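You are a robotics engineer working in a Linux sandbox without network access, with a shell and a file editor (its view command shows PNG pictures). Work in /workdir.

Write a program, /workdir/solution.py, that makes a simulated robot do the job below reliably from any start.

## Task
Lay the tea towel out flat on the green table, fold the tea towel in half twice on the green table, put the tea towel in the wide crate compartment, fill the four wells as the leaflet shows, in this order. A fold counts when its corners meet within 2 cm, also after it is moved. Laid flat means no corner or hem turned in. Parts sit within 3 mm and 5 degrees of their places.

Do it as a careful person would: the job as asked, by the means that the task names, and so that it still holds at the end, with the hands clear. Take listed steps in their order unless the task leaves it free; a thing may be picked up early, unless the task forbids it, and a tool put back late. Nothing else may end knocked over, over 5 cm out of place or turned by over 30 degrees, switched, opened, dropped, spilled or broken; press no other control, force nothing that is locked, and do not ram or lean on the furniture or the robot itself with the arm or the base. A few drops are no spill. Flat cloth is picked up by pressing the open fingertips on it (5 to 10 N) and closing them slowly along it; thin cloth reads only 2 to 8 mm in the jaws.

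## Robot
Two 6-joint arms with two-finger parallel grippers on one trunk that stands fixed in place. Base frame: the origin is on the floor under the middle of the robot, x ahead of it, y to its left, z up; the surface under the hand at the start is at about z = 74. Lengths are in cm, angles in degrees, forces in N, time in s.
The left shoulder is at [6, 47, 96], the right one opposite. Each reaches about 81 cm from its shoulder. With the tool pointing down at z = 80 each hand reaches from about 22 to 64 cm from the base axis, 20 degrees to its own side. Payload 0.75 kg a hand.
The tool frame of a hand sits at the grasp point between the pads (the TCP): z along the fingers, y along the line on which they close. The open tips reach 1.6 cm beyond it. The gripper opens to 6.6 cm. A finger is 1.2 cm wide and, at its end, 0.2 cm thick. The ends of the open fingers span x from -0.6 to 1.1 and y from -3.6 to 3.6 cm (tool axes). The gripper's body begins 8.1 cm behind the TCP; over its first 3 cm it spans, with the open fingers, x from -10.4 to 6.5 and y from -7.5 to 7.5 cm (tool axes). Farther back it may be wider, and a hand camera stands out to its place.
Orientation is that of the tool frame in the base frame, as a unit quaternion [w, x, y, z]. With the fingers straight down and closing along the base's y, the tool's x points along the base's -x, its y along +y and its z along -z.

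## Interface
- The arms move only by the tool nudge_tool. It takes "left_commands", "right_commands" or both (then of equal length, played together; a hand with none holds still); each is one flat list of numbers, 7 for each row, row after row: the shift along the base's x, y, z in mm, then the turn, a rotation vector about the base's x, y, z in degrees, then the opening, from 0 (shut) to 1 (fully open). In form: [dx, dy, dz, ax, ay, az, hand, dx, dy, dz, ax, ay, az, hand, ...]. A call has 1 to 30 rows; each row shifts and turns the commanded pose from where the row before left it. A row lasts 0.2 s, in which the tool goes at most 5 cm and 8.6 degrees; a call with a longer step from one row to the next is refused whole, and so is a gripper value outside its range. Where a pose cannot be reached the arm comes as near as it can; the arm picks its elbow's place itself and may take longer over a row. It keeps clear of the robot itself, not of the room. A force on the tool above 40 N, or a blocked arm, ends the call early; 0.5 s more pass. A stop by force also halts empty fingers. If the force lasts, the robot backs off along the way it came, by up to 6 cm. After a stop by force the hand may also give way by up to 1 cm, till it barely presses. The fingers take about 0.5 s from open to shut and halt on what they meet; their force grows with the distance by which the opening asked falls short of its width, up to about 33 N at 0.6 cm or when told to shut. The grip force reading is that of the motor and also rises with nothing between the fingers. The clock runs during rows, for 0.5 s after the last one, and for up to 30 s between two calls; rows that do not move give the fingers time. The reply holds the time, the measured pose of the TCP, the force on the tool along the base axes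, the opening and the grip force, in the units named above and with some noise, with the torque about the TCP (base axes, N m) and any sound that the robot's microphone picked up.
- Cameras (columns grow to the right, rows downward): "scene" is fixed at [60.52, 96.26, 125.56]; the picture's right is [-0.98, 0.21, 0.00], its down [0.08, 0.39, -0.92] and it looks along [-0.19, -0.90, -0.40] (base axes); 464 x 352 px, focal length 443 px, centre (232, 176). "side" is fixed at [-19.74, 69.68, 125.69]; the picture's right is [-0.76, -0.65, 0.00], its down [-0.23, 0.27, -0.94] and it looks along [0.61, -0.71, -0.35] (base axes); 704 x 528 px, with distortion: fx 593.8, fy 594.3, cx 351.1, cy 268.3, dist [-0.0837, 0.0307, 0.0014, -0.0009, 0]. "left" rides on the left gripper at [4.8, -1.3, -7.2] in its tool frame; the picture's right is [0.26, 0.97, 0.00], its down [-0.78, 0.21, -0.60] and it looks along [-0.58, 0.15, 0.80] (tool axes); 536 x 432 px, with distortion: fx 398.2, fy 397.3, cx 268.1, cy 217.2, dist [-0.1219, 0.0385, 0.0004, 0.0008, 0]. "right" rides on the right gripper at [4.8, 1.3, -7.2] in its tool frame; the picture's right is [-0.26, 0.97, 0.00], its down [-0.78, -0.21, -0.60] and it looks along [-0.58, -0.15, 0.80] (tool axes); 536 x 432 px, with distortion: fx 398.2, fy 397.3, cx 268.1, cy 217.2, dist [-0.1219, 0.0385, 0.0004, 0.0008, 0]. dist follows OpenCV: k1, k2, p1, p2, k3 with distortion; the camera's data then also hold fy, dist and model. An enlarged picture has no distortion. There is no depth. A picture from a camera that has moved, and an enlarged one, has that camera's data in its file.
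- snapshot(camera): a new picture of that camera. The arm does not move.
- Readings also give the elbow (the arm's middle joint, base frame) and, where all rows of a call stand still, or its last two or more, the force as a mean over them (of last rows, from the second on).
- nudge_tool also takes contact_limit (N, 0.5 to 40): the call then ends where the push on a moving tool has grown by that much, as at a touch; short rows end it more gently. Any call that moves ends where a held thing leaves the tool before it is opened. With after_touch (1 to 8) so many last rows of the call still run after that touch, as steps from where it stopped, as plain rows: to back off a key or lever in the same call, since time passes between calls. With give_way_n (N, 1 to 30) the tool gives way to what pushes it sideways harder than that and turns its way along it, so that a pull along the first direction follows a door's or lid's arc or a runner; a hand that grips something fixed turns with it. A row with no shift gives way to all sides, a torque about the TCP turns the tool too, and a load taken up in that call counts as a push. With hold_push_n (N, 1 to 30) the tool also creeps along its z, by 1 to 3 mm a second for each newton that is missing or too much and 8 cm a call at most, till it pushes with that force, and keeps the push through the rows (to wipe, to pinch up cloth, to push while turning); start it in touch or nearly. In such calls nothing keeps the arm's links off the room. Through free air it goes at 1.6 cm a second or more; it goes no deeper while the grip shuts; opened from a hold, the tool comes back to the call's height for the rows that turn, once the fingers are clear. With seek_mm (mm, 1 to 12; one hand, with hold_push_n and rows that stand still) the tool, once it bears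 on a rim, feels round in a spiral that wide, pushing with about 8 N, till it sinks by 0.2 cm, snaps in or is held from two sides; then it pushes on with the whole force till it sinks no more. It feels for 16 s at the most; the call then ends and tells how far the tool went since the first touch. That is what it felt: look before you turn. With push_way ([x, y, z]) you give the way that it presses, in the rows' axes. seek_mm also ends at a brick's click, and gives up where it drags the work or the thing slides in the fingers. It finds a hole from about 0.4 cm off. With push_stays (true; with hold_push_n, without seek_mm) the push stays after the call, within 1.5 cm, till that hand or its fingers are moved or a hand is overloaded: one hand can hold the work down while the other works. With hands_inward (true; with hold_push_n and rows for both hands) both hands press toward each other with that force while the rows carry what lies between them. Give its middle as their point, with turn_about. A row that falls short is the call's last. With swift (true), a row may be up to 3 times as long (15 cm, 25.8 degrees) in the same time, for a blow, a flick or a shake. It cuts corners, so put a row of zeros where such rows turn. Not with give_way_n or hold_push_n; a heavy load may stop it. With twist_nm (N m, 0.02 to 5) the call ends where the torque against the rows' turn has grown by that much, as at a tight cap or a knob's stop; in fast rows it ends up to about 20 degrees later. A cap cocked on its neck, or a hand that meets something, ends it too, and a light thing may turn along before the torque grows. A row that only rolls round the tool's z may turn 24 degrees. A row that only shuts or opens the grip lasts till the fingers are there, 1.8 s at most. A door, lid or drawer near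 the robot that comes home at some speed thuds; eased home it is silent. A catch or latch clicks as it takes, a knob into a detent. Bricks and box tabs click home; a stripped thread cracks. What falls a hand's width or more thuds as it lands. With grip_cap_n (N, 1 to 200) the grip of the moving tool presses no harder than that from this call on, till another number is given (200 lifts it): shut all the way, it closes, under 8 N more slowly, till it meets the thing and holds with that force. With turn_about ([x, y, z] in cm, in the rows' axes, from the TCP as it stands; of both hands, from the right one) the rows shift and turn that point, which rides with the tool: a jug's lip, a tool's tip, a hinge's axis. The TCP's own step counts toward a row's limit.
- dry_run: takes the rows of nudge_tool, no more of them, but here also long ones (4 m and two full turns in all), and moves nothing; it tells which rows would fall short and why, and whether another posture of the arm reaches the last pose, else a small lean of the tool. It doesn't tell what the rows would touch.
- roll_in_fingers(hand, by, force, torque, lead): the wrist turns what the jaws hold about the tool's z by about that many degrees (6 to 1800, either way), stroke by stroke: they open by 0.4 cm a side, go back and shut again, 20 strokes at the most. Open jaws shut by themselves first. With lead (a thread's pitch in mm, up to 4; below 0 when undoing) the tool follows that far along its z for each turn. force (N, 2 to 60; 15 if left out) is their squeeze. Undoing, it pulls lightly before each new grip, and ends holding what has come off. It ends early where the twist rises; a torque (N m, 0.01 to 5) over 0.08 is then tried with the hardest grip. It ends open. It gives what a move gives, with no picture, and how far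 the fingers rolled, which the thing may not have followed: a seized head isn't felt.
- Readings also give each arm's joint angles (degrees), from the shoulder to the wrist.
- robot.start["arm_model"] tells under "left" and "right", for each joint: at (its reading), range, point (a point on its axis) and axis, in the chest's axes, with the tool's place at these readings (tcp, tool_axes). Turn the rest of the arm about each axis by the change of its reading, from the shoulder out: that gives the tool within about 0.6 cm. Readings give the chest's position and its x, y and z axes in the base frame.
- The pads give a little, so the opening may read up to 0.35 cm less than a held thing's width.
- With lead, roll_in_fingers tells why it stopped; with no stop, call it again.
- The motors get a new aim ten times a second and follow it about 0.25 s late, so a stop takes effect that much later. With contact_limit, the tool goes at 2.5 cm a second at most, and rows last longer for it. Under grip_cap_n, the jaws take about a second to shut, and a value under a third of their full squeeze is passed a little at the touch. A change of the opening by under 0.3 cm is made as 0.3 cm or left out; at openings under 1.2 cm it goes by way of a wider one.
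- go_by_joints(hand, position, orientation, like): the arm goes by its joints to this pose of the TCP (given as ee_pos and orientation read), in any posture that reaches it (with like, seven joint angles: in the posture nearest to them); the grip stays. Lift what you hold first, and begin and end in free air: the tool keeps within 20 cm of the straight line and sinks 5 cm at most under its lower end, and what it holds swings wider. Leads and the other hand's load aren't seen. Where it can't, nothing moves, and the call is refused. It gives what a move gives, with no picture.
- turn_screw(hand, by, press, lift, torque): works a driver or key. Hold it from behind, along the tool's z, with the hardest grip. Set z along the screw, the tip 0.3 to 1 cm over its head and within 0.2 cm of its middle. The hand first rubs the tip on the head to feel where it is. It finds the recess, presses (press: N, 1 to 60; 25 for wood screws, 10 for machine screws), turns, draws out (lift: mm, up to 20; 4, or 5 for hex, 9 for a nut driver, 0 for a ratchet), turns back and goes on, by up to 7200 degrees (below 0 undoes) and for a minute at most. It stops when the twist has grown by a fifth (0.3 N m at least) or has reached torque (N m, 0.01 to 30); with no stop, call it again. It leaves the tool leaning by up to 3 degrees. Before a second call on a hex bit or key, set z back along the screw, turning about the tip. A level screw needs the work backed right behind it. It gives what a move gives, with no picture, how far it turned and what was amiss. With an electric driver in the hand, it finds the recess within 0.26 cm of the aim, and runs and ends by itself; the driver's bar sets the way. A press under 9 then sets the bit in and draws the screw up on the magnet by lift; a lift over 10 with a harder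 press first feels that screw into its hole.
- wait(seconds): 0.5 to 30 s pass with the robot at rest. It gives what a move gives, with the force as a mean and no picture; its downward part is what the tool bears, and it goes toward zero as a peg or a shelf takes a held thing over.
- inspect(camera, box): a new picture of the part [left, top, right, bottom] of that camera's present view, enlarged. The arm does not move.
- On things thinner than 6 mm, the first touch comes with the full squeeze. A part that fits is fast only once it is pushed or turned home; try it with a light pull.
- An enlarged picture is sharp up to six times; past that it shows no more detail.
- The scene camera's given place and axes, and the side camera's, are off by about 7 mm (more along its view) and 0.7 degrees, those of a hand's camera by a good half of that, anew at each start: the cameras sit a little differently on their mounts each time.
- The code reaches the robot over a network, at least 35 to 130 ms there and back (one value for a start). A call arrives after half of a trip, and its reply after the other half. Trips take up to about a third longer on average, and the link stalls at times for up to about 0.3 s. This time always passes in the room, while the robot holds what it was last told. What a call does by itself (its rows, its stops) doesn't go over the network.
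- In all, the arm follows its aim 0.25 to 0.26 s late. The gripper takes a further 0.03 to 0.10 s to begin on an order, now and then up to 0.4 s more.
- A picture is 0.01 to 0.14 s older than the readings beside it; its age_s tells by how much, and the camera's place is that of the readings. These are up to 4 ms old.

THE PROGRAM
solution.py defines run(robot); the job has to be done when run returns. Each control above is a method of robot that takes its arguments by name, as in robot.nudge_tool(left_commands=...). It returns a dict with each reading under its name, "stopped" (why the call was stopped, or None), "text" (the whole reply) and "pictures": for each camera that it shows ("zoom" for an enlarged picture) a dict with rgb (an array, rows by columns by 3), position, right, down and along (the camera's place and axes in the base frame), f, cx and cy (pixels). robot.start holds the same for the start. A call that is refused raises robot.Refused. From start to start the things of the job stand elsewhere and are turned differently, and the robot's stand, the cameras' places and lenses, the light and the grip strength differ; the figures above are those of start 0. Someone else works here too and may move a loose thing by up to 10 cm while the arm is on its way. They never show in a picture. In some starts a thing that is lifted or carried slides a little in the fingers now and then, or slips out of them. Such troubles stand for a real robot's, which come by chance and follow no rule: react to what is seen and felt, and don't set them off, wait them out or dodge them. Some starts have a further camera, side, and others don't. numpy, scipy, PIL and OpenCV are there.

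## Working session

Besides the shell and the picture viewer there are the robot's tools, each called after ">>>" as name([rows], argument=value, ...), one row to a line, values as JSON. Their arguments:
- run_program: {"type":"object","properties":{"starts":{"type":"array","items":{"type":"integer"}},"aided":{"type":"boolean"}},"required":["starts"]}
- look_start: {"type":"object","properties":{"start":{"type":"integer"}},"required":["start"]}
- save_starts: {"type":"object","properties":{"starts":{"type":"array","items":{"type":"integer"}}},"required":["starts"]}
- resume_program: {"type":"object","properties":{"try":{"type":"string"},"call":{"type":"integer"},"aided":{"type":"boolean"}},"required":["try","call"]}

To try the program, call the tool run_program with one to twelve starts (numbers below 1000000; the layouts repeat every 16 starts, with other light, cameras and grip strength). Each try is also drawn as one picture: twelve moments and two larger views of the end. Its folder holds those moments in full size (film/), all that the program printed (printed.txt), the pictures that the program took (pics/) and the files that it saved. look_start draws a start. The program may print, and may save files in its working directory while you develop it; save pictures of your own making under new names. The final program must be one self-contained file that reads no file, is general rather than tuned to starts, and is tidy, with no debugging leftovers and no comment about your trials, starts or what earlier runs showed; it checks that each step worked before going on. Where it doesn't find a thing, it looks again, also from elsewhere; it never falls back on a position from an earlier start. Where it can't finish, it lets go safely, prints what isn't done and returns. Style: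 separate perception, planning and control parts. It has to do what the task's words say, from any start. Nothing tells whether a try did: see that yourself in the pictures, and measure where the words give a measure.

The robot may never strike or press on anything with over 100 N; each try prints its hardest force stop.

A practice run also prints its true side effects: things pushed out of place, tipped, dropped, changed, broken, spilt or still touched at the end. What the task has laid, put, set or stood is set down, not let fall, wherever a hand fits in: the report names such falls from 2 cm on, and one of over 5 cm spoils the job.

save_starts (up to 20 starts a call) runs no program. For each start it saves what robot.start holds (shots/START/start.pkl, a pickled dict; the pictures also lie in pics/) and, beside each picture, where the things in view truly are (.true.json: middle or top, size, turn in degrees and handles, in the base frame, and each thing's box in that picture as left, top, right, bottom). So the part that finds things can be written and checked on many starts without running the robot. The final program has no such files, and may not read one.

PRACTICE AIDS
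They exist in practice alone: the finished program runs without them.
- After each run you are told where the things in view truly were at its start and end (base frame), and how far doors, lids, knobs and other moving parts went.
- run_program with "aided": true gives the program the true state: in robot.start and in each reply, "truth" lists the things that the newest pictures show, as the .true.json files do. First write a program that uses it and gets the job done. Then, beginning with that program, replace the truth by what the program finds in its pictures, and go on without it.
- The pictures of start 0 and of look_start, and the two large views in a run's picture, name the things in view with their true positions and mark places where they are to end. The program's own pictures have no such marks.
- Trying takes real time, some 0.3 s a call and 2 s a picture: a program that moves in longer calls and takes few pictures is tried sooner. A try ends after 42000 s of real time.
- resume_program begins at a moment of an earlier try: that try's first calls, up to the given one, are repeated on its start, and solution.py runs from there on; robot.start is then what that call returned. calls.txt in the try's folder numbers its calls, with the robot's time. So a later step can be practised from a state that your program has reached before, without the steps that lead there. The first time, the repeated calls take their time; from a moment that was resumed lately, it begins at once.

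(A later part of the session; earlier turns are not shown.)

```bash
cd /workdir; cat src/a_base.py src/b_view.py
```

```text
"""Flatten and fold a tea towel, lay it in the gift crate and fill the crate's four wells.

Lengths are in cm and angles in degrees, in the robot's base frame.  The file has five
parts: geometry, perception, planning, control, and the steps of the job.
"""
import contextlib
import itertools
import math
from collections import namedtuple
from functools import cached_property, partial

import cv2
import numpy as np
from scipy import ndimage
from scipy.optimize import least_squares
from scipy.spatial.transform import Rotation

HANDS = ("left", "right")
SIDE = {"left": 1, "right": -1}
TABLE_Z = 74.0
JAW_SPAN = 6.6
TIP_REACH = 1.6


class Failure(Exception):
    """A step cannot be done."""


# ======================================================================================
# Geometry
# ======================================================================================

Pose = namedtuple("Pose", "p R")
UP = np.array([0.0, 0.0, 1.0])
TOOL_DOWN = np.diag([-1.0, 1.0, -1.0])


def unit(v):
    v = np.asarray(v, float)
    return v / (np.linalg.norm(v, axis=-1, keepdims=True) + 1e-12)


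def norm(v):
    return np.linalg.norm(v, axis=-1)


def rot(axis, angle):
    """The turn about axis 0, 1 or 2."""
    c, s = math.cos(math.radians(angle)), math.sin(math.radians(angle))
    i, j = (axis + 1) % 3, (axis + 2) % 3
    R = np.eye(3)
    R[i, i], R[i, j], R[j, i], R[j, j] = c, -s, s, c
    return R


def turn_matrix(vector):
    return cv2.Rodrigues(np.radians(np.asarray(vector, float)))[0]


def turn_vector(R):
    return np.degrees(Rotation.from_matrix(R).as_rotvec())


def tool_axes(yaw=0.0, pitch=0.0, roll=0.0):
    """Fingers down and the camera facing along yaw; pitch leans the fingers that way."""
    return rot(2, yaw) @ rot(1, -pitch) @ rot(0, roll) @ TOOL_DOWN


def heading(v):
    return math.degrees(math.atan2(v[1], v[0]))


def along(angle):
    return np.array([math.cos(math.radians(angle)), math.sin(math.radians(angle))])


def across(v):
    return np.stack([-v[..., 1], v[..., 0]], -1)


def wrap(angle, period=360.0):
    return (angle + period / 2) % period - period / 2


def at_height(xy, z):
    xy = np.asarray(xy, float)[..., :2]
    return np.concatenate([xy, np.broadcast_to(z, xy.shape[:-1])[..., None]], -1)


def blend(a, b, share):
    return Pose(a.p + (b.p - a.p) * share, turn_matrix(turn_vector(b.R @ a.R.T) * share) @ a.R)


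def pose_gap(a, b, length, angle):
    """How many steps of that length and angle lie between two poses."""
    return max(norm(b.p - a.p) / length, norm(turn_vector(b.R @ a.R.T)) / angle)


def raised(pose, height):
    return Pose(pose.p + UP * height, pose.R)


def drawn_back(pose, way):
    return Pose(pose.p - pose.R[:, 2] * way, pose.R)


class Arm:
    """One arm's kinematics, and how its true posture differs from the motors' readings."""

    JOINTS = [0, 1, 3, 4, 5, 6]
    FLANGE_TO_TOOL = np.array([[0.0, 0.0, 1.0], [0.0, 1.0, 0.0], [-1.0, 0.0, 0.0]])
    UPPER, ELBOW_CRANK, FOREARM, HAND = 30.594, 11.31, 30.0, 19.97
    FRICTION = np.array([0.30, 0.25, 0.28, 0.14, 0.08, 0.30])
    SOFTNESS = np.array([0.0, 0.18, 0.17, 1.1, 0.9, 0.0])
    # Joint offsets, the camera's turn and shift on its mount, and three joints' scale errors.
    ERROR_SPREAD = np.array([1.0, 1.0, 1.0, 2.5, 2.5, 2.5] + [0.35] * 3 + [0.3] * 3 + [0.25] * 3)

    def __init__(self, hand, start):
        model = start["arm_model"][hand]
        self.hand = hand
        self.shoulder = np.add(model["point"][1], np.round(start["chest position"], 1))
        self.sign = np.array([-1.0, 1, 1, -1, 1, -1]) if hand == "left" else np.ones(6)
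        self.low, self.high = np.array(model["range"], float)[self.JOINTS].T
        self.errors = np.zeros(len(self.ERROR_SPREAD))

    def links(self, q):
        """The axes of waist, forearm, wrist and flange, and the places of elbow and wrist."""
        q = q * self.sign
        waist = rot(2, q[0])
        elbow = self.shoulder + waist @ rot(1, q[1] + self.ELBOW_CRANK)[:, 2] * self.UPPER
        forearm = waist @ rot(1, q[1] + q[2] - 90)
        wrist = forearm @ rot(0, q[3])
        flange = wrist @ rot(1, q[4]) @ rot(0, q[5])
        return waist, forearm, wrist, flange, elbow, elbow + forearm[:, 0] * self.FOREARM

    def forward(self, q):
        flange, _, wrist = self.links(q)[3:]
        return Pose(wrist + flange[:, 0] * self.HAND, flange @ self.FLANGE_TO_TOOL)

    def inverse(self, pose, margin=0.0):
        """The elbow-up joint angles for a pose, or None if they lack this much room."""
        w = pose.p - pose.R[:, 2] * self.HAND - self.shoulder
        d = norm(w)
        if not 12.0 < d < self.UPPER + self.FOREARM - 0.02:
            return None
        lift = math.acos((self.UPPER ** 2 + d * d - self.FOREARM ** 2) / (2 * self.UPPER * d))
        bend = math.acos((self.UPPER ** 2 + self.FOREARM ** 2 - d * d) / (2 * self.UPPER * self.FOREARM))
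        q1 = heading(w)
        q2 = math.degrees(math.atan2(math.hypot(w[0], w[1]), w[2]) - lift) - self.ELBOW_CRANK
        q3 = 180 - math.degrees(bend) + self.ELBOW_CRANK
        N = (rot(2, q1) @ rot(1, q2 + q3 - 90)).T @ pose.R @ self.FLANGE_TO_TOOL.T
        wrist = np.degrees([math.atan2(N[1, 0], -N[2, 0]), math.acos(np.clip(N[0, 0], -1, 1)),
                            math.atan2(N[0, 1], N[0, 2])])
        q = np.r_[q1, q2, q3, wrist] * self.sign
        return q if self.room(q) >= margin else None

    def room(self, q):
        """How far the joints are from their ends, a straight elbow and a straight wrist."""
        return min((q - self.low).min(), (self.high - q).min(),
                   (q[2] - self.ELBOW_CRANK - 18) / 2, q[4] - 8)

    def offset(self, q, errors=None):
        """True joint angles less their readings."""
        errors = self.errors if errors is None else errors
        scale = np.zeros(6)
        scale[[1, 2, 4]] = errors[12:15] * np.radians(q[[1, 2, 4]] - [20, 80, 80])
        return errors[:6] + scale

    def rest_error(self, q, direction, push=0.0):
        """How far each joint stops from its aim after moving in the given direction."""
        sag = self.sag(q, push)
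        return sag - direction * (self.FRICTION + 0.35 * abs(sag))

    def sag(self, q, push=0.0):
        """How far each joint bends from its aim, with the fingertips pushing down by so many N."""
        waist, forearm, wrist, flange, elbow, centre = self.links(q)
        masses = [((self.shoulder + elbow) / 2, 0.8), ((elbow + centre) / 2, 0.75),
                  (centre + flange[:, 0] * 8 + flange[:, 2] * 1.5, 0.7),
                  (centre + flange[:, 0] * (self.HAND + TIP_REACH), -push / 9.81)]
        axes = [(self.shoulder, waist[:, 1], 0), (elbow, waist[:, 1], 1),
                (centre, forearm[:, 0], 2), (centre, wrist[:, 1], 2)]
        moments = [sum(kg * 0.0981 * ((c[0] - o[0]) * a[1] - (c[1] - o[1]) * a[0]) for c, kg in masses[i:])
                   for o, a, i in axes]
        return np.r_[0.0, moments, 0.0] * self.sign * self.SOFTNESS


# ======================================================================================
# Perception: pictures and self-calibration
# ======================================================================================

# Ranges of log(red / green), log(blue / green) and brightness, all taken against the table's own.
COLOURS = {
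    "table": (-0.15, 0.085, -0.11, 0.11, 0.45, 9), "cloth": (0.085, 2.0, -0.03, 0.6, 0.55, 9),
    "red": (0.48, 2.0, 0.08, 0.6, 0.2, 9), "wood": (0.2, 0.7, -0.5, -0.03, 0.2, 9),
    "gold": (0.15, 0.62, -2.0, -0.44, 0.2, 9), "lilac": (0.17, 0.42, 0.31, 0.7, 0.5, 9),
    "blue": (-0.8, 0.0, 0.3, 1.2, 0.2, 9), "amber": (0.36, 1.5, -0.6, -0.08, 0.12, 0.72),
}


def disc(radius):
    return cv2.getStructuringElement(cv2.MORPH_ELLIPSE, (2 * radius + 1, 2 * radius + 1))


def grown(mask, radius):
    return cv2.dilate(mask.astype(np.uint8), disc(radius)) > 0


def shrunk(mask, radius):
    return cv2.erode(mask.astype(np.uint8), disc(radius)) > 0


class View:
    """A hand camera's picture; its place follows the arm's latest calibration."""

    def __init__(self, picture, arm, q, opening):
        self.arm, self.q, self.opening = arm, q, opening
        self.rgb = np.ascontiguousarray(picture["rgb"], np.uint8)
        self.size = np.array(self.rgb.shape[1::-1])
        self.focal = np.array([picture["f"], picture.get("fy", picture["f"])])
        self.centre = np.array([picture["cx"], picture["cy"]])
        self.dist = np.array(picture.get("dist", np.zeros(5)), float)
        tool = arm.forward(q)
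        axes = Rotation.from_matrix(np.array([picture[k] for k in ("right", "down", "along")]).T).as_matrix()
        self.mount = Pose(tool.R.T @ (picture["position"] - tool.p), tool.R.T @ axes)
        self.cached = (None, None)
        self.masks = {}

    def camera_with(self, errors):
        tool = self.arm.forward(self.q + self.arm.offset(self.q, errors))
        return Pose(tool.p + tool.R @ (self.mount.p + errors[9:12]), tool.R @ turn_matrix(errors[6:9]) @ self.mount.R)

    @property
    def camera(self):
        if self.cached[0] is not self.arm.errors:
            self.cached = (self.arm.errors, self.camera_with(self.arm.errors))
        return self.cached[1]

    def project(self, points, camera=None):
        """Pixels of points; those far outside the view land far outside the picture."""
        camera = camera or self.camera
        local = (points - camera.p) @ camera.R
        xy = np.clip(local[..., :2] / np.maximum(local[..., 2:], 1e-3), -3, 3)
        x, y = xy[..., 0], xy[..., 1]
        k1, k2, p1, p2, _ = self.dist
        r2 = x * x + y * y
        radial = 1 + k1 * r2 + k2 * r2 * r2
        bent = np.stack([x * radial + 2 * p1 * x * y + p2 * (r2 + 2 * x * x),
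                         y * radial + 2 * p2 * x * y + p1 * (r2 + 2 * y * y)], -1)
        return bent * self.focal + self.centre

    def local_rays(self, uv):
        K = np.array([[self.focal[0], 0, self.centre[0]], [0, self.focal[1], self.centre[1]], [0, 0, 1]])
        xy = cv2.undistortPoints(np.asarray(uv, float).reshape(-1, 1, 2), K, self.dist).reshape(-1, 2)
        return unit(at_height(xy, 1.0))

    def inside(self, uv, border=2):
        return ((uv >= border) & (uv <= self.size - 1 - border)).all(-1)

    @cached_property
    def smooth(self):
        return cv2.GaussianBlur(self.rgb.astype(np.float32), (0, 0), 0.8)

    @cached_property
    def fingers(self):
        """The pixels that the hand's own fingers hide."""
        dark = shrunk(self.smooth.max(2) < 70, 2)
        labels = cv2.connectedComponents(dark.astype(np.uint8))[1]
        keep = [k for k in np.unique(np.r_[labels[-1], labels[150:, 0], labels[150:, -1]]) if k]
        return grown(np.isin(labels, keep), 7)

    @cached_property
    def tint(self):
        """Each pixel's hue and brightness against the table's."""
        rgb = self.smooth + 4
        hue = np.log(rgb[..., [0, 2]] / rgb[..., 1:2])
        green = (hue[..., 0] < -0.11) & (hue[..., 1] < -0.08) & (rgb[..., 1] > 70) & (rgb[..., 1] < 250)
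        if green.mean() < 0.02:
            return np.dstack([hue + [0.19, 0.23], rgb.max(2) / 170])
        return np.dstack([hue - np.median(hue[green], axis=0), rgb.max(2) / np.median(rgb[green, 1])])

    def mask(self, colour):
        """The pixels of that colour."""
        if colour not in self.masks:
            low, high = np.reshape(COLOURS[colour], (3, 2)).T
            found = ((self.tint > low) & (self.tint < high)).all(2)
            if colour == "lilac":
                found &= self.smooth[..., 2] > self.smooth[..., 1] + 12
            self.masks[colour] = cv2.medianBlur(found.astype(np.uint8), 3) > 0
        return self.masks[colour]

    def share(self, colour, uv):
        """How much of that colour there is at a grid of pixels."""
        return cv2.remap(self.mask(colour).astype(np.float32), uv.astype(np.float32), None, cv2.INTER_LINEAR)

    @cached_property
    def rim(self):
        """Where the bare table ends in the picture, as points on the plane at distance 1."""
        table = self.mask("table")
        uv = np.argwhere(table & ~shrunk(table, 1) & ~self.fingers)[:, ::-1]
        rays = self.local_rays(uv) if len(uv) else np.zeros((0, 3))
        return rays[:, :2] / rays[:, 2:]

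    @cached_property
    def features(self):
        """Lines of sight, descriptors and weights of the picture's keypoints."""
        sift = cv2.SIFT_create(900, contrastThreshold=0.012, enable_precise_upscale=True)
        points, descriptors = sift.detectAndCompute(cv2.cvtColor(self.rgb, cv2.COLOR_RGB2GRAY),
                                                    (~self.fingers).astype(np.uint8))
        if len(points) < 2:
            return None
        return (self.local_rays([k.pt for k in points]), np.sqrt(descriptors / descriptors.sum(1, keepdims=True)),
                1 / np.hypot(1, np.array([k.size for k in points]) / 6))


class Matches:
    """Keypoints seen in two pictures each: their lines of sight have to meet."""

    def __init__(self, views):
        self.views = [v for v in views if v.features]
        rows = []
        for (a, first), (b, second) in itertools.combinations(enumerate(self.views), 2):
            likeness = first.features[1] @ second.features[1].T
            best = likeness.argmax(1)
            gaps = np.sqrt(np.maximum(2 - 2 * np.partition(likeness, -2, axis=1)[:, -2:], 1e-9))
            i = np.flatnonzero((likeness.argmax(0)[best] == np.arange(len(best))) & (gaps[:, 1] < 0.75 * gaps[:, 0]))
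            if len(i) >= 8:
                weight = np.minimum(first.features[2][i], second.features[2][best[i]]) * min(1.0, (60 / len(i)) ** 0.5)
                rows.append(np.c_[np.tile([a, b], (len(i), 1)), first.features[0][i], second.features[0][best[i]], weight])
        table = np.vstack(rows) if rows else np.zeros((0, 9))
        self.first, self.second = table[:, :2].T.astype(int)
        self.rays, self.weight = (table[:, 2:5], table[:, 5:8]), table[:, 8]

    def misses(self, cameras):
        """By how many pixels each pair of lines of sight misses."""
        p, R = (np.array(part) for part in zip(*(cameras[v] for v in self.views)))
        a = np.einsum("nij,nj->ni", R[self.first], self.rays[0])
        b = np.einsum("nij,nj->ni", R[self.second], self.rays[1])
        base = p[self.second] - p[self.first]
        spread = np.sqrt((np.cross(a, base) ** 2).sum(1) + (np.cross(b, base) ** 2).sum(1) + 1e-9)
        return (np.cross(a, b) * base).sum(1) / spread * 400


def robust_step(residuals, x, scale, spread, mean=0.0):
    """One Gauss-Newton step on residuals(x) -> (misses, weights), with a prior on x."""
    r, weight = residuals(x)
    J = np.array([(residuals(x + 1e-3 * e)[0] - r) / 1e-3 for e in np.eye(len(x))]).T
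    W = (weight / scale / (1 + (r / scale) ** 2)) ** 2
    information = J.T @ (J * W[:, None]) + np.diag(1 / spread ** 2)
    return x - np.linalg.solve(information, J.T @ (W * r) + (x - mean) / spread ** 2), information


def calibrate_by_features(arms, matches):
    """Set the arms' errors so that the matches fit; returns the share that does."""
    def residuals(x):
        errors = dict(zip(HANDS, np.split(x, 2)))
        return matches.misses({v: v.camera_with(errors[v.arm.hand]) for v in matches.views}), matches.weight / 2

    x = np.concatenate([arms[h].errors for h in HANDS])
    for scale in np.repeat([20, 8, 3, 1.2, 0.6], 3):
        x = robust_step(residuals, x, scale, np.tile(Arm.ERROR_SPREAD, 2))[0]
    for hand, errors in zip(HANDS, np.split(x, 2)):
        arms[hand].errors = errors
    return np.mean(abs(residuals(x)[0]) < 1.2)
```

```bash
cd /workdir; cat src/c_things.py
```

```text
# ======================================================================================
# Perception: table, crate, leaflet and items
# ======================================================================================

class TopView:
    """A grid on a level plane, and what the views show at each of its cells."""

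    def __init__(self, views, low, high, cell, z=TABLE_Z + 0.1):
        self.low, self.cell = np.asarray(low, float), cell
        self.xy = np.dstack(np.meshgrid(*(np.arange(a, b, cell) for a, b in zip(low, high)), indexing="ij"))
        self.points = at_height(self.xy, z)
        self.pixels = {view: view.project(self.points) for view in views}

    def count(self, colour):
        """In how many of the views each cell has that colour."""
        return sum(np.round(view.share(colour, uv)) for view, uv in self.pixels.items())

    @cached_property
    def bare(self):
        return self.count("table") > 0

    def at(self, mask, xy):
        return ndimage.map_coordinates(mask.astype(np.uint8), ((xy - self.low) / self.cell).T, order=0, mode="nearest") > 0

    def best(self, scores):
        return self.xy[np.unravel_index(scores.argmax(), scores.shape)]

    def outside(self, blocks, margin):
        return np.all([block.distance(self.points) > margin for block in blocks], axis=0)

    def patch(self, mask, weight=1.0):
        """The connected part of a mask that weighs most, without its whiskers."""
        radius = max(1, round(0.3 / self.cell))
        labels, count = ndimage.label(grown(shrunk(mask, radius), radius + 1) & mask)
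        if count == 0:
            raise Failure("a thing is not in sight")
        return labels == 1 + np.argmax(ndimage.sum(mask * weight, labels, range(1, count + 1)))


def box_points(x, y, z):
    return np.array(list(itertools.product((-x / 2, x / 2), (-y / 2, y / 2), (-z / 2, z / 2))))


def ring_points(*rings):
    return np.array([[*along(angle) * radius, z] for radius, z in rings for angle in range(0, 360, 15)])


class Solid:
    """A thing of known shape, made of convex parts, that is placed by its outline against the table."""

    def __init__(self, *parts):
        self.parts, self.points = parts, np.vstack(parts)

    def resting(self, xy, yaw, tilt=np.eye(3)):
        return Pose(at_height(xy, TABLE_Z - (self.points @ tilt[2]).min()), rot(2, yaw) @ tilt)

    def misses(self, pose, view, rim):
        """How many pixels the rim points lie outside the outline."""
        gaps = []
        for part in self.parts:
            local = (pose.p + part @ pose.R.T - view.camera.p) @ view.camera.R
            hull = cv2.convexHull((local[:, :2] / np.maximum(local[:, 2:], 1.0)).astype(np.float32))[:, 0].astype(float)
            normals = -across(unit(np.roll(hull, -1, 0) - hull))
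            gaps.append((rim @ normals.T - (hull * normals).sum(1)).max(1))
        return np.min(gaps, axis=0) * view.focal[0] - 0.8

    def fit(self, views, pose, play=2.0):
        """Shift a pose by up to about play, and turn it about the vertical, to fit the views."""
        def moved(x):
            return Pose(pose.p + [x[0], x[1], 0], rot(2, x[2] * 10) @ pose.R)

        def residuals(x):
            return np.concatenate([self.misses(moved(x), view, rim) for view, rim in rims.items()]), 0.3

        x = np.zeros(3)
        for reach in (play, play / 2, play / 4, 0.25, 0.15):
            bands = {view: max(3.0, reach * view.focal[0] / norm(pose.p - view.camera.p)) for view in views}
            rims = {view: view.rim[abs(self.misses(moved(x), view, view.rim)) < band][::2] for view, band in bands.items()}
            for _ in range(2):
                x = robust_step(residuals, x, np.mean(list(bands.values())) / 3, np.array([play, play, 4.0]))[0]
        return moved(x)

    def silhouette(self, pose, view):
        mask = np.zeros(view.rgb.shape[:2], np.uint8)
        for part in self.parts:
            uv = view.project(pose.p + part @ pose.R.T)
            cv2.fillConvexPoly(mask, cv2.convexHull(np.round(uv).astype(np.int32)), 1)
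        return mask > 0

    def agreement(self, views, pose):
        """The share of the visible outline that has table outside it, less that with table inside."""
        outer, inner = [], []
        for view in views:
            mask, table = self.silhouette(pose, view), view.mask("table")
            play = max(2, round(0.2 * view.focal[0] / norm(pose.p - view.camera.p)))
            outer.append(table[grown(mask, play + 2) & ~grown(mask, play) & ~view.fingers])
            inner.append(table[shrunk(mask, play) & ~shrunk(mask, play + 2) & ~view.fingers])
        outer, inner = np.concatenate(outer), np.concatenate(inner)
        return outer.sum() / (len(outer) + 20) - 2 * inner.sum() / (len(inner) + 1)


class Item(Solid):
    """A thing for a well: its colour, its well in the crate's axes, and where below its top it is held."""

    def __init__(self, name, colour, well, hold, *parts):
        super().__init__(*parts)
        self.name, self.colour, self.well, self.hold = name, colour, np.array(well), hold
        self.size = np.ptp(self.points, axis=0)
        self.round = len(self.points) > 8

    def coloured(self, views, pose):
        """How many pixels within the outline have the item's colour, per view."""
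        return np.array([view.mask(self.colour)[self.silhouette(pose, view)].sum() for view in views])

    def contour(self, view, pose):
        """Points of the body that lie on its outline, and the outline's outward directions in the picture."""
        rows = []
        for part in self.parts:
            uv = view.project(pose.p + part @ pose.R.T)
            ring = cv2.convexHull(uv.astype(np.float32), returnPoints=False)[:, 0]
            for i, j in zip(ring, np.roll(ring, -1)):
                count = int(norm(uv[j] - uv[i]) / 5) + 1
                rows += [[*(part[i] + (part[j] - part[i]) * (k + 0.5) / count), *-across(unit(uv[j] - uv[i]))] for k in range(count)]
        return np.hsplit(np.array(rows), [3])

    def fit_held(self, view, pose, tool):
        """The pose in the fingers of the camera's own hand that puts the outline on the picture's edges."""
        (points, normals), pivot = self.contour(view, pose), tip_of(tool)
        colours = np.dstack([view.tint[..., :2], np.log(view.tint[..., 2] + 0.05) / 2]).astype(np.float32)

        def moved(x):
            turn = turn_matrix(tool.R[:, 1] * x[3])
            return Pose(pivot + turn @ (pose.p - pivot) + tool.R @ x[:3], turn @ pose.R)

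        best, spread = np.zeros(4), np.array([0.6, 0.2, 0.7, 7.0])
        steps = np.array(list(itertools.product(*(np.linspace(-1, 1, count) for count in (7, 3, 5, 5)))))
        for share, gap in ((1, 4), (0.45, 2.5), (0.2, 1.5), (0.1, 1)):
            options = best + steps * spread * share
            uv = view.project(np.array([p + points @ R.T for p, R in map(moved, options)]))
            outer, inner = (cv2.remap(colours, (uv + normals * way).astype(np.float32), None, cv2.INTER_LINEAR,
                                      borderMode=cv2.BORDER_REPLICATE) for way in (gap, -gap))
            best = options[np.argmax(np.tanh(norm(outer - inner) / 0.3).mean(1) - 0.02 * norm(options / spread) ** 2)]
        return moved(best)

    def top_first(self, views, pose):
        """The pose, turned end for end if the gold lid is seen at its foot."""
        if self.colour != "gold":
            return pose
        lid = Solid(self.points[self.points[:, 2] > 0], self.points[self.points[:, 2] > 0] * [1, 1, 0.5])
        poses = pose, Pose(pose.p, pose.R @ rot(0, 180))
        return max(poses, key=lambda p: sum(view.mask("gold")[lid.silhouette(p, view)].sum() for view in views))

    def guess(self, views, xy, tilt, yaws):
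        """The resting pose near a place that covers most of the item's colour and least of the table."""
        shifts = at_height(list(itertools.product(np.arange(-4, 4.1, 0.4), repeat=2)), 0.0)
        points = np.vstack([self.points[::1 + 2 * self.round] * share for share in (0.85, 0.6, 0.3)])
        options = []
        for pose in (self.resting(xy, yaw, tilt) for yaw in yaws):
            placed = pose.p + points @ pose.R.T + shifts[:, None]
            scores = sum(view.share(self.colour, uv) - 3 * view.share("table", uv)
                         for view in views for uv in [view.project(placed)]).sum(1)
            scores = ndimage.uniform_filter(scores.reshape(21, 21), 2).ravel()
            options.append((scores.max(), Pose(pose.p + shifts[scores.argmax()], pose.R)))
        return [pose for _, pose in sorted(options, key=lambda option: -option[0])[:3]]

    def identify(self, views, xy):
        """The best pose near a place, standing or else lying, and its agreement with the views."""
        half_turn = range(0, 180, 20)
        postures = [(np.eye(3), [0] if self.round else half_turn),
                    (rot(0, 90), range(0, 360, 20) if len(self.parts) > 1 else half_turn)]
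        postures += [] if self.round else [(rot(1, 90), half_turn)]
        best = (-math.inf, None)
        for tilt, yaws in postures:
            for pose in self.guess(views, xy, tilt, yaws) if best[0] < 0.85 else []:
                pose = self.fit(views, pose, 1.0)
                best = max(best, (self.agreement(views, pose) - 0.05 * (tilt[2, 2] < 1), pose), key=lambda b: b[0])
        return best

    def find(self, views, blocks, near, radius, enough):
        """The item's pose within a radius of a place, or None if no pose agrees enough with the views."""
        tops = [TopView(views, np.subtract(near[:2], radius), np.add(near[:2], radius), 0.5, TABLE_Z + z)
                for z in (0.8, 3.0, 5.2)]
        votes = sum(top.count(self.colour) * ~top.bare * top.outside(blocks, 0.5) for top in tops)
        votes = ndimage.gaussian_filter(votes, 2) * (ndimage.uniform_filter(tops[0].bare.astype(float), 25) > 0.2)
        for _ in range(3):
            xy = tops[0].best(votes)
            counts = self.coloured(views, self.resting(xy, 0))
            best = [views[i] for i in np.argsort(-counts)[:4] if counts[i] > 20]
            score, pose = self.identify(best, xy) if best and votes.max() > 0.1 else (0, None)
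            if score > enough:
                return self.top_first(best, pose)
            votes[norm(tops[0].xy - xy) < 5] = 0
        return None


# In the order of the leaflet's steps.
ITEMS = [
    Item("candle tin", "gold", (9.6, -10.55), 1.9, ring_points((2.69, -2.8), (2.75, 2.8))),
    Item("wax melt bar", "lilac", (2.55, -10.55), 2.6, box_points(5.0, 1.8, 7.5)),
    Item("matchbox", "blue", (-3.5, -10.55), 1.8, box_points(3.6, 1.5, 5.6)),
    Item("oil bottle", "amber", (-9.75, -10.55), 3.9, ring_points((1.6, -3.8), (1.6, 1.0), (0.9, 1.9)),
         ring_points((1.0, 1.8), (1.0, 3.8))),
]
CRATE_SIZE = np.array([28.0, 28.8, 3.6])
CRATE_FLOOR_Z, WELL_DEPTH, CHAMFER = TABLE_Z + 0.5, 2.25, 0.15
COMPARTMENT, COMPARTMENT_SIZE = np.array([0.0, 3.5]), np.array([26.6, 20.4])
CRATE = Solid(box_points(*CRATE_SIZE))
LEAFLET_SIZE = np.array([19.3, 42.0, 27.6])
LEAFLET = Solid(np.array([(x, y, z) for x, z in ((-9.65, -13.8), (9.65, -13.8), (0.0, 13.8)) for y in (-21, 21)]))


def find_left_edge(top):
    """The y at which the table ends on the left."""
    table = grown(shrunk(top.bare, 2), 2)
    rows = table[(top.xy[:, 0, 0] > 22) & (top.xy[:, 0, 0] < 60) & table.any(1)]
    if len(rows) == 0:
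        raise Failure("the table's edge is not in sight")
    return float(np.percentile(top.xy[0, -1, 1] - rows[:, ::-1].argmax(1) * top.cell, 65))


def find_near_edge(top):
    """The x at which the table begins."""
    table = top.patch(top.bare)
    return float(np.percentile(top.xy[0, 0, 0] + table[:, table.any(0)].argmax(0) * top.cell, 30))


def find_crate(views, top):
    """The crate's pose; its wells lie along the side to the right."""
    wood = ndimage.uniform_filter(((top.count("wood") > 1) & ~top.bare).astype(float), CRATE_SIZE[:2] // top.cell)
    return refit_crate(views, CRATE.resting(top.best(wood), 0), 3.0)


def refit_crate(views, pose, play):
    views = [view for view in views if view.mask("wood").mean() > 0.08]
    if views:
        pose = CRATE.fit(views, pose, play)
        if CRATE.agreement(views, pose) > 0.3:
            return pose
    raise Failure("the crate is not in sight")


def well_rim(item):
    """Points on the inner rim of an item's well in the crate's axes, and their outward directions."""
    half = item.size[1::-1] / 2 + 0.04
    if item.round:
        outward = np.array([along(angle) for angle in range(0, 360, 12)])
        points = outward * half
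    else:
        outward = np.repeat([along(angle) for angle in range(0, 360, 90)], 8, axis=0)
        points = (outward + across(outward) * np.tile(np.linspace(-0.75, 0.75, 8), 4)[:, None]) * half
    return np.c_[at_height(points + item.well, CRATE_SIZE[2] / 2 - CHAMFER), at_height(outward, 0.0)]


def align_wells(view, crate, items):
    """Fit the crate to the rims of these items' empty wells; also gives the share of the rims that fits."""
    points, outward = np.hsplit(np.vstack([well_rim(item) for item in items]), 2)
    shade, pivot = np.log(view.smooth.sum(2) + 20), points.mean(0)

    def moved(x):
        R = rot(2, x[3]) @ crate.R
        return Pose(crate.p + x[:3] + (crate.R - R) @ pivot, R)

    def pixels(x, local):
        pose = moved(x)
        return view.project(pose.p + local @ pose.R.T).astype(np.float32)

    def residuals(x):
        return ((pixels(x, points) - found) * normals).sum(1), clear / 3

    x = np.zeros(4)
    for reach in (0.6, 0.3, 0.15):
        uv = pixels(x, points[:, None] + outward[:, None] * np.linspace(-reach, reach, 31)[:, None])
        profile = cv2.remap(shade, uv, None, cv2.INTER_LINEAR)
        rise = profile[:, 4:] - profile[:, :-4]
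        hidden = cv2.remap(view.fingers.astype(np.uint8), uv, None, cv2.INTER_NEAREST).any(1)
        clear = view.inside(uv).all(1) & ~hidden & (rise.max(1) > 0.1 * reach)
        found, normals = uv[np.arange(len(uv)), rise.argmax(1) + 2], unit(uv[:, -1] - uv[:, 0])
        for _ in range(3):
            x = robust_step(residuals, x, 6 * reach, np.array([0.6, 0.6, 0.3, 1.0]))[0]
    return moved(x), np.mean(clear & (abs(residuals(x)[0]) < 1.5))


def shows_seated(view, item, pose):
    """Whether the item's colour shows on what would stand out of its well, and hardly anywhere else."""
    points = pose.p + item.points @ pose.R.T
    above = at_height(points, np.maximum(points[:, 2], TABLE_Z + CRATE_SIZE[2]))
    outline = Solid(above).silhouette(Pose(np.zeros(3), np.eye(3)), view)
    colour = view.mask(item.colour)
    return colour[outline].mean() > 0.1 and colour[grown(outline, 40) & ~grown(outline, 10)].sum() < 0.3 * colour[outline].sum()


def towel_in_crate(views, crate):
    """The area of cloth within the crate's wide compartment, and that on its walls."""
    centre = (crate.p + crate.R @ at_height(COMPARTMENT, 0.0))[:2]
    areas = []
    for z, inner, outer in ((CRATE_FLOOR_Z + 1.0, -99, 0.0), (TABLE_Z + CRATE_SIZE[2], 0.1, 0.7)):
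        top = TopView(views, centre - 17, centre + 17, 0.2, z)
        beyond = (abs((top.xy - centre) @ crate.R[:2, :2]) - COMPARTMENT_SIZE / 2).max(-1)
        cloth = (top.count("cloth") > 0) & (top.count("wood") == 0) & ~top.bare
        areas.append((cloth & (beyond > inner) & (beyond < outer)).sum() * top.cell ** 2)
    return areas


def find_leaflet(views, top, crate):
    """The pose of the leaflet's stand, which is behind the crate."""
    x, y = top.xy[..., 0], top.xy[..., 1]
    paper = ~top.bare & (top.count("cloth") > 0) & (x > crate.p[0] + 14.5) & (x < crate.p[0] + 36) & (y < crate.p[1] + 40)
    cells = top.xy[top.patch(paper & (y > crate.p[1] - 27))]
    guess = np.percentile(cells[:, 0], 5) + LEAFLET_SIZE[0] / 2, np.percentile(cells[:, 1], 98) - LEAFLET_SIZE[1] / 2
    return LEAFLET.fit(views, LEAFLET.resting(guess, 0), 5.0)
```

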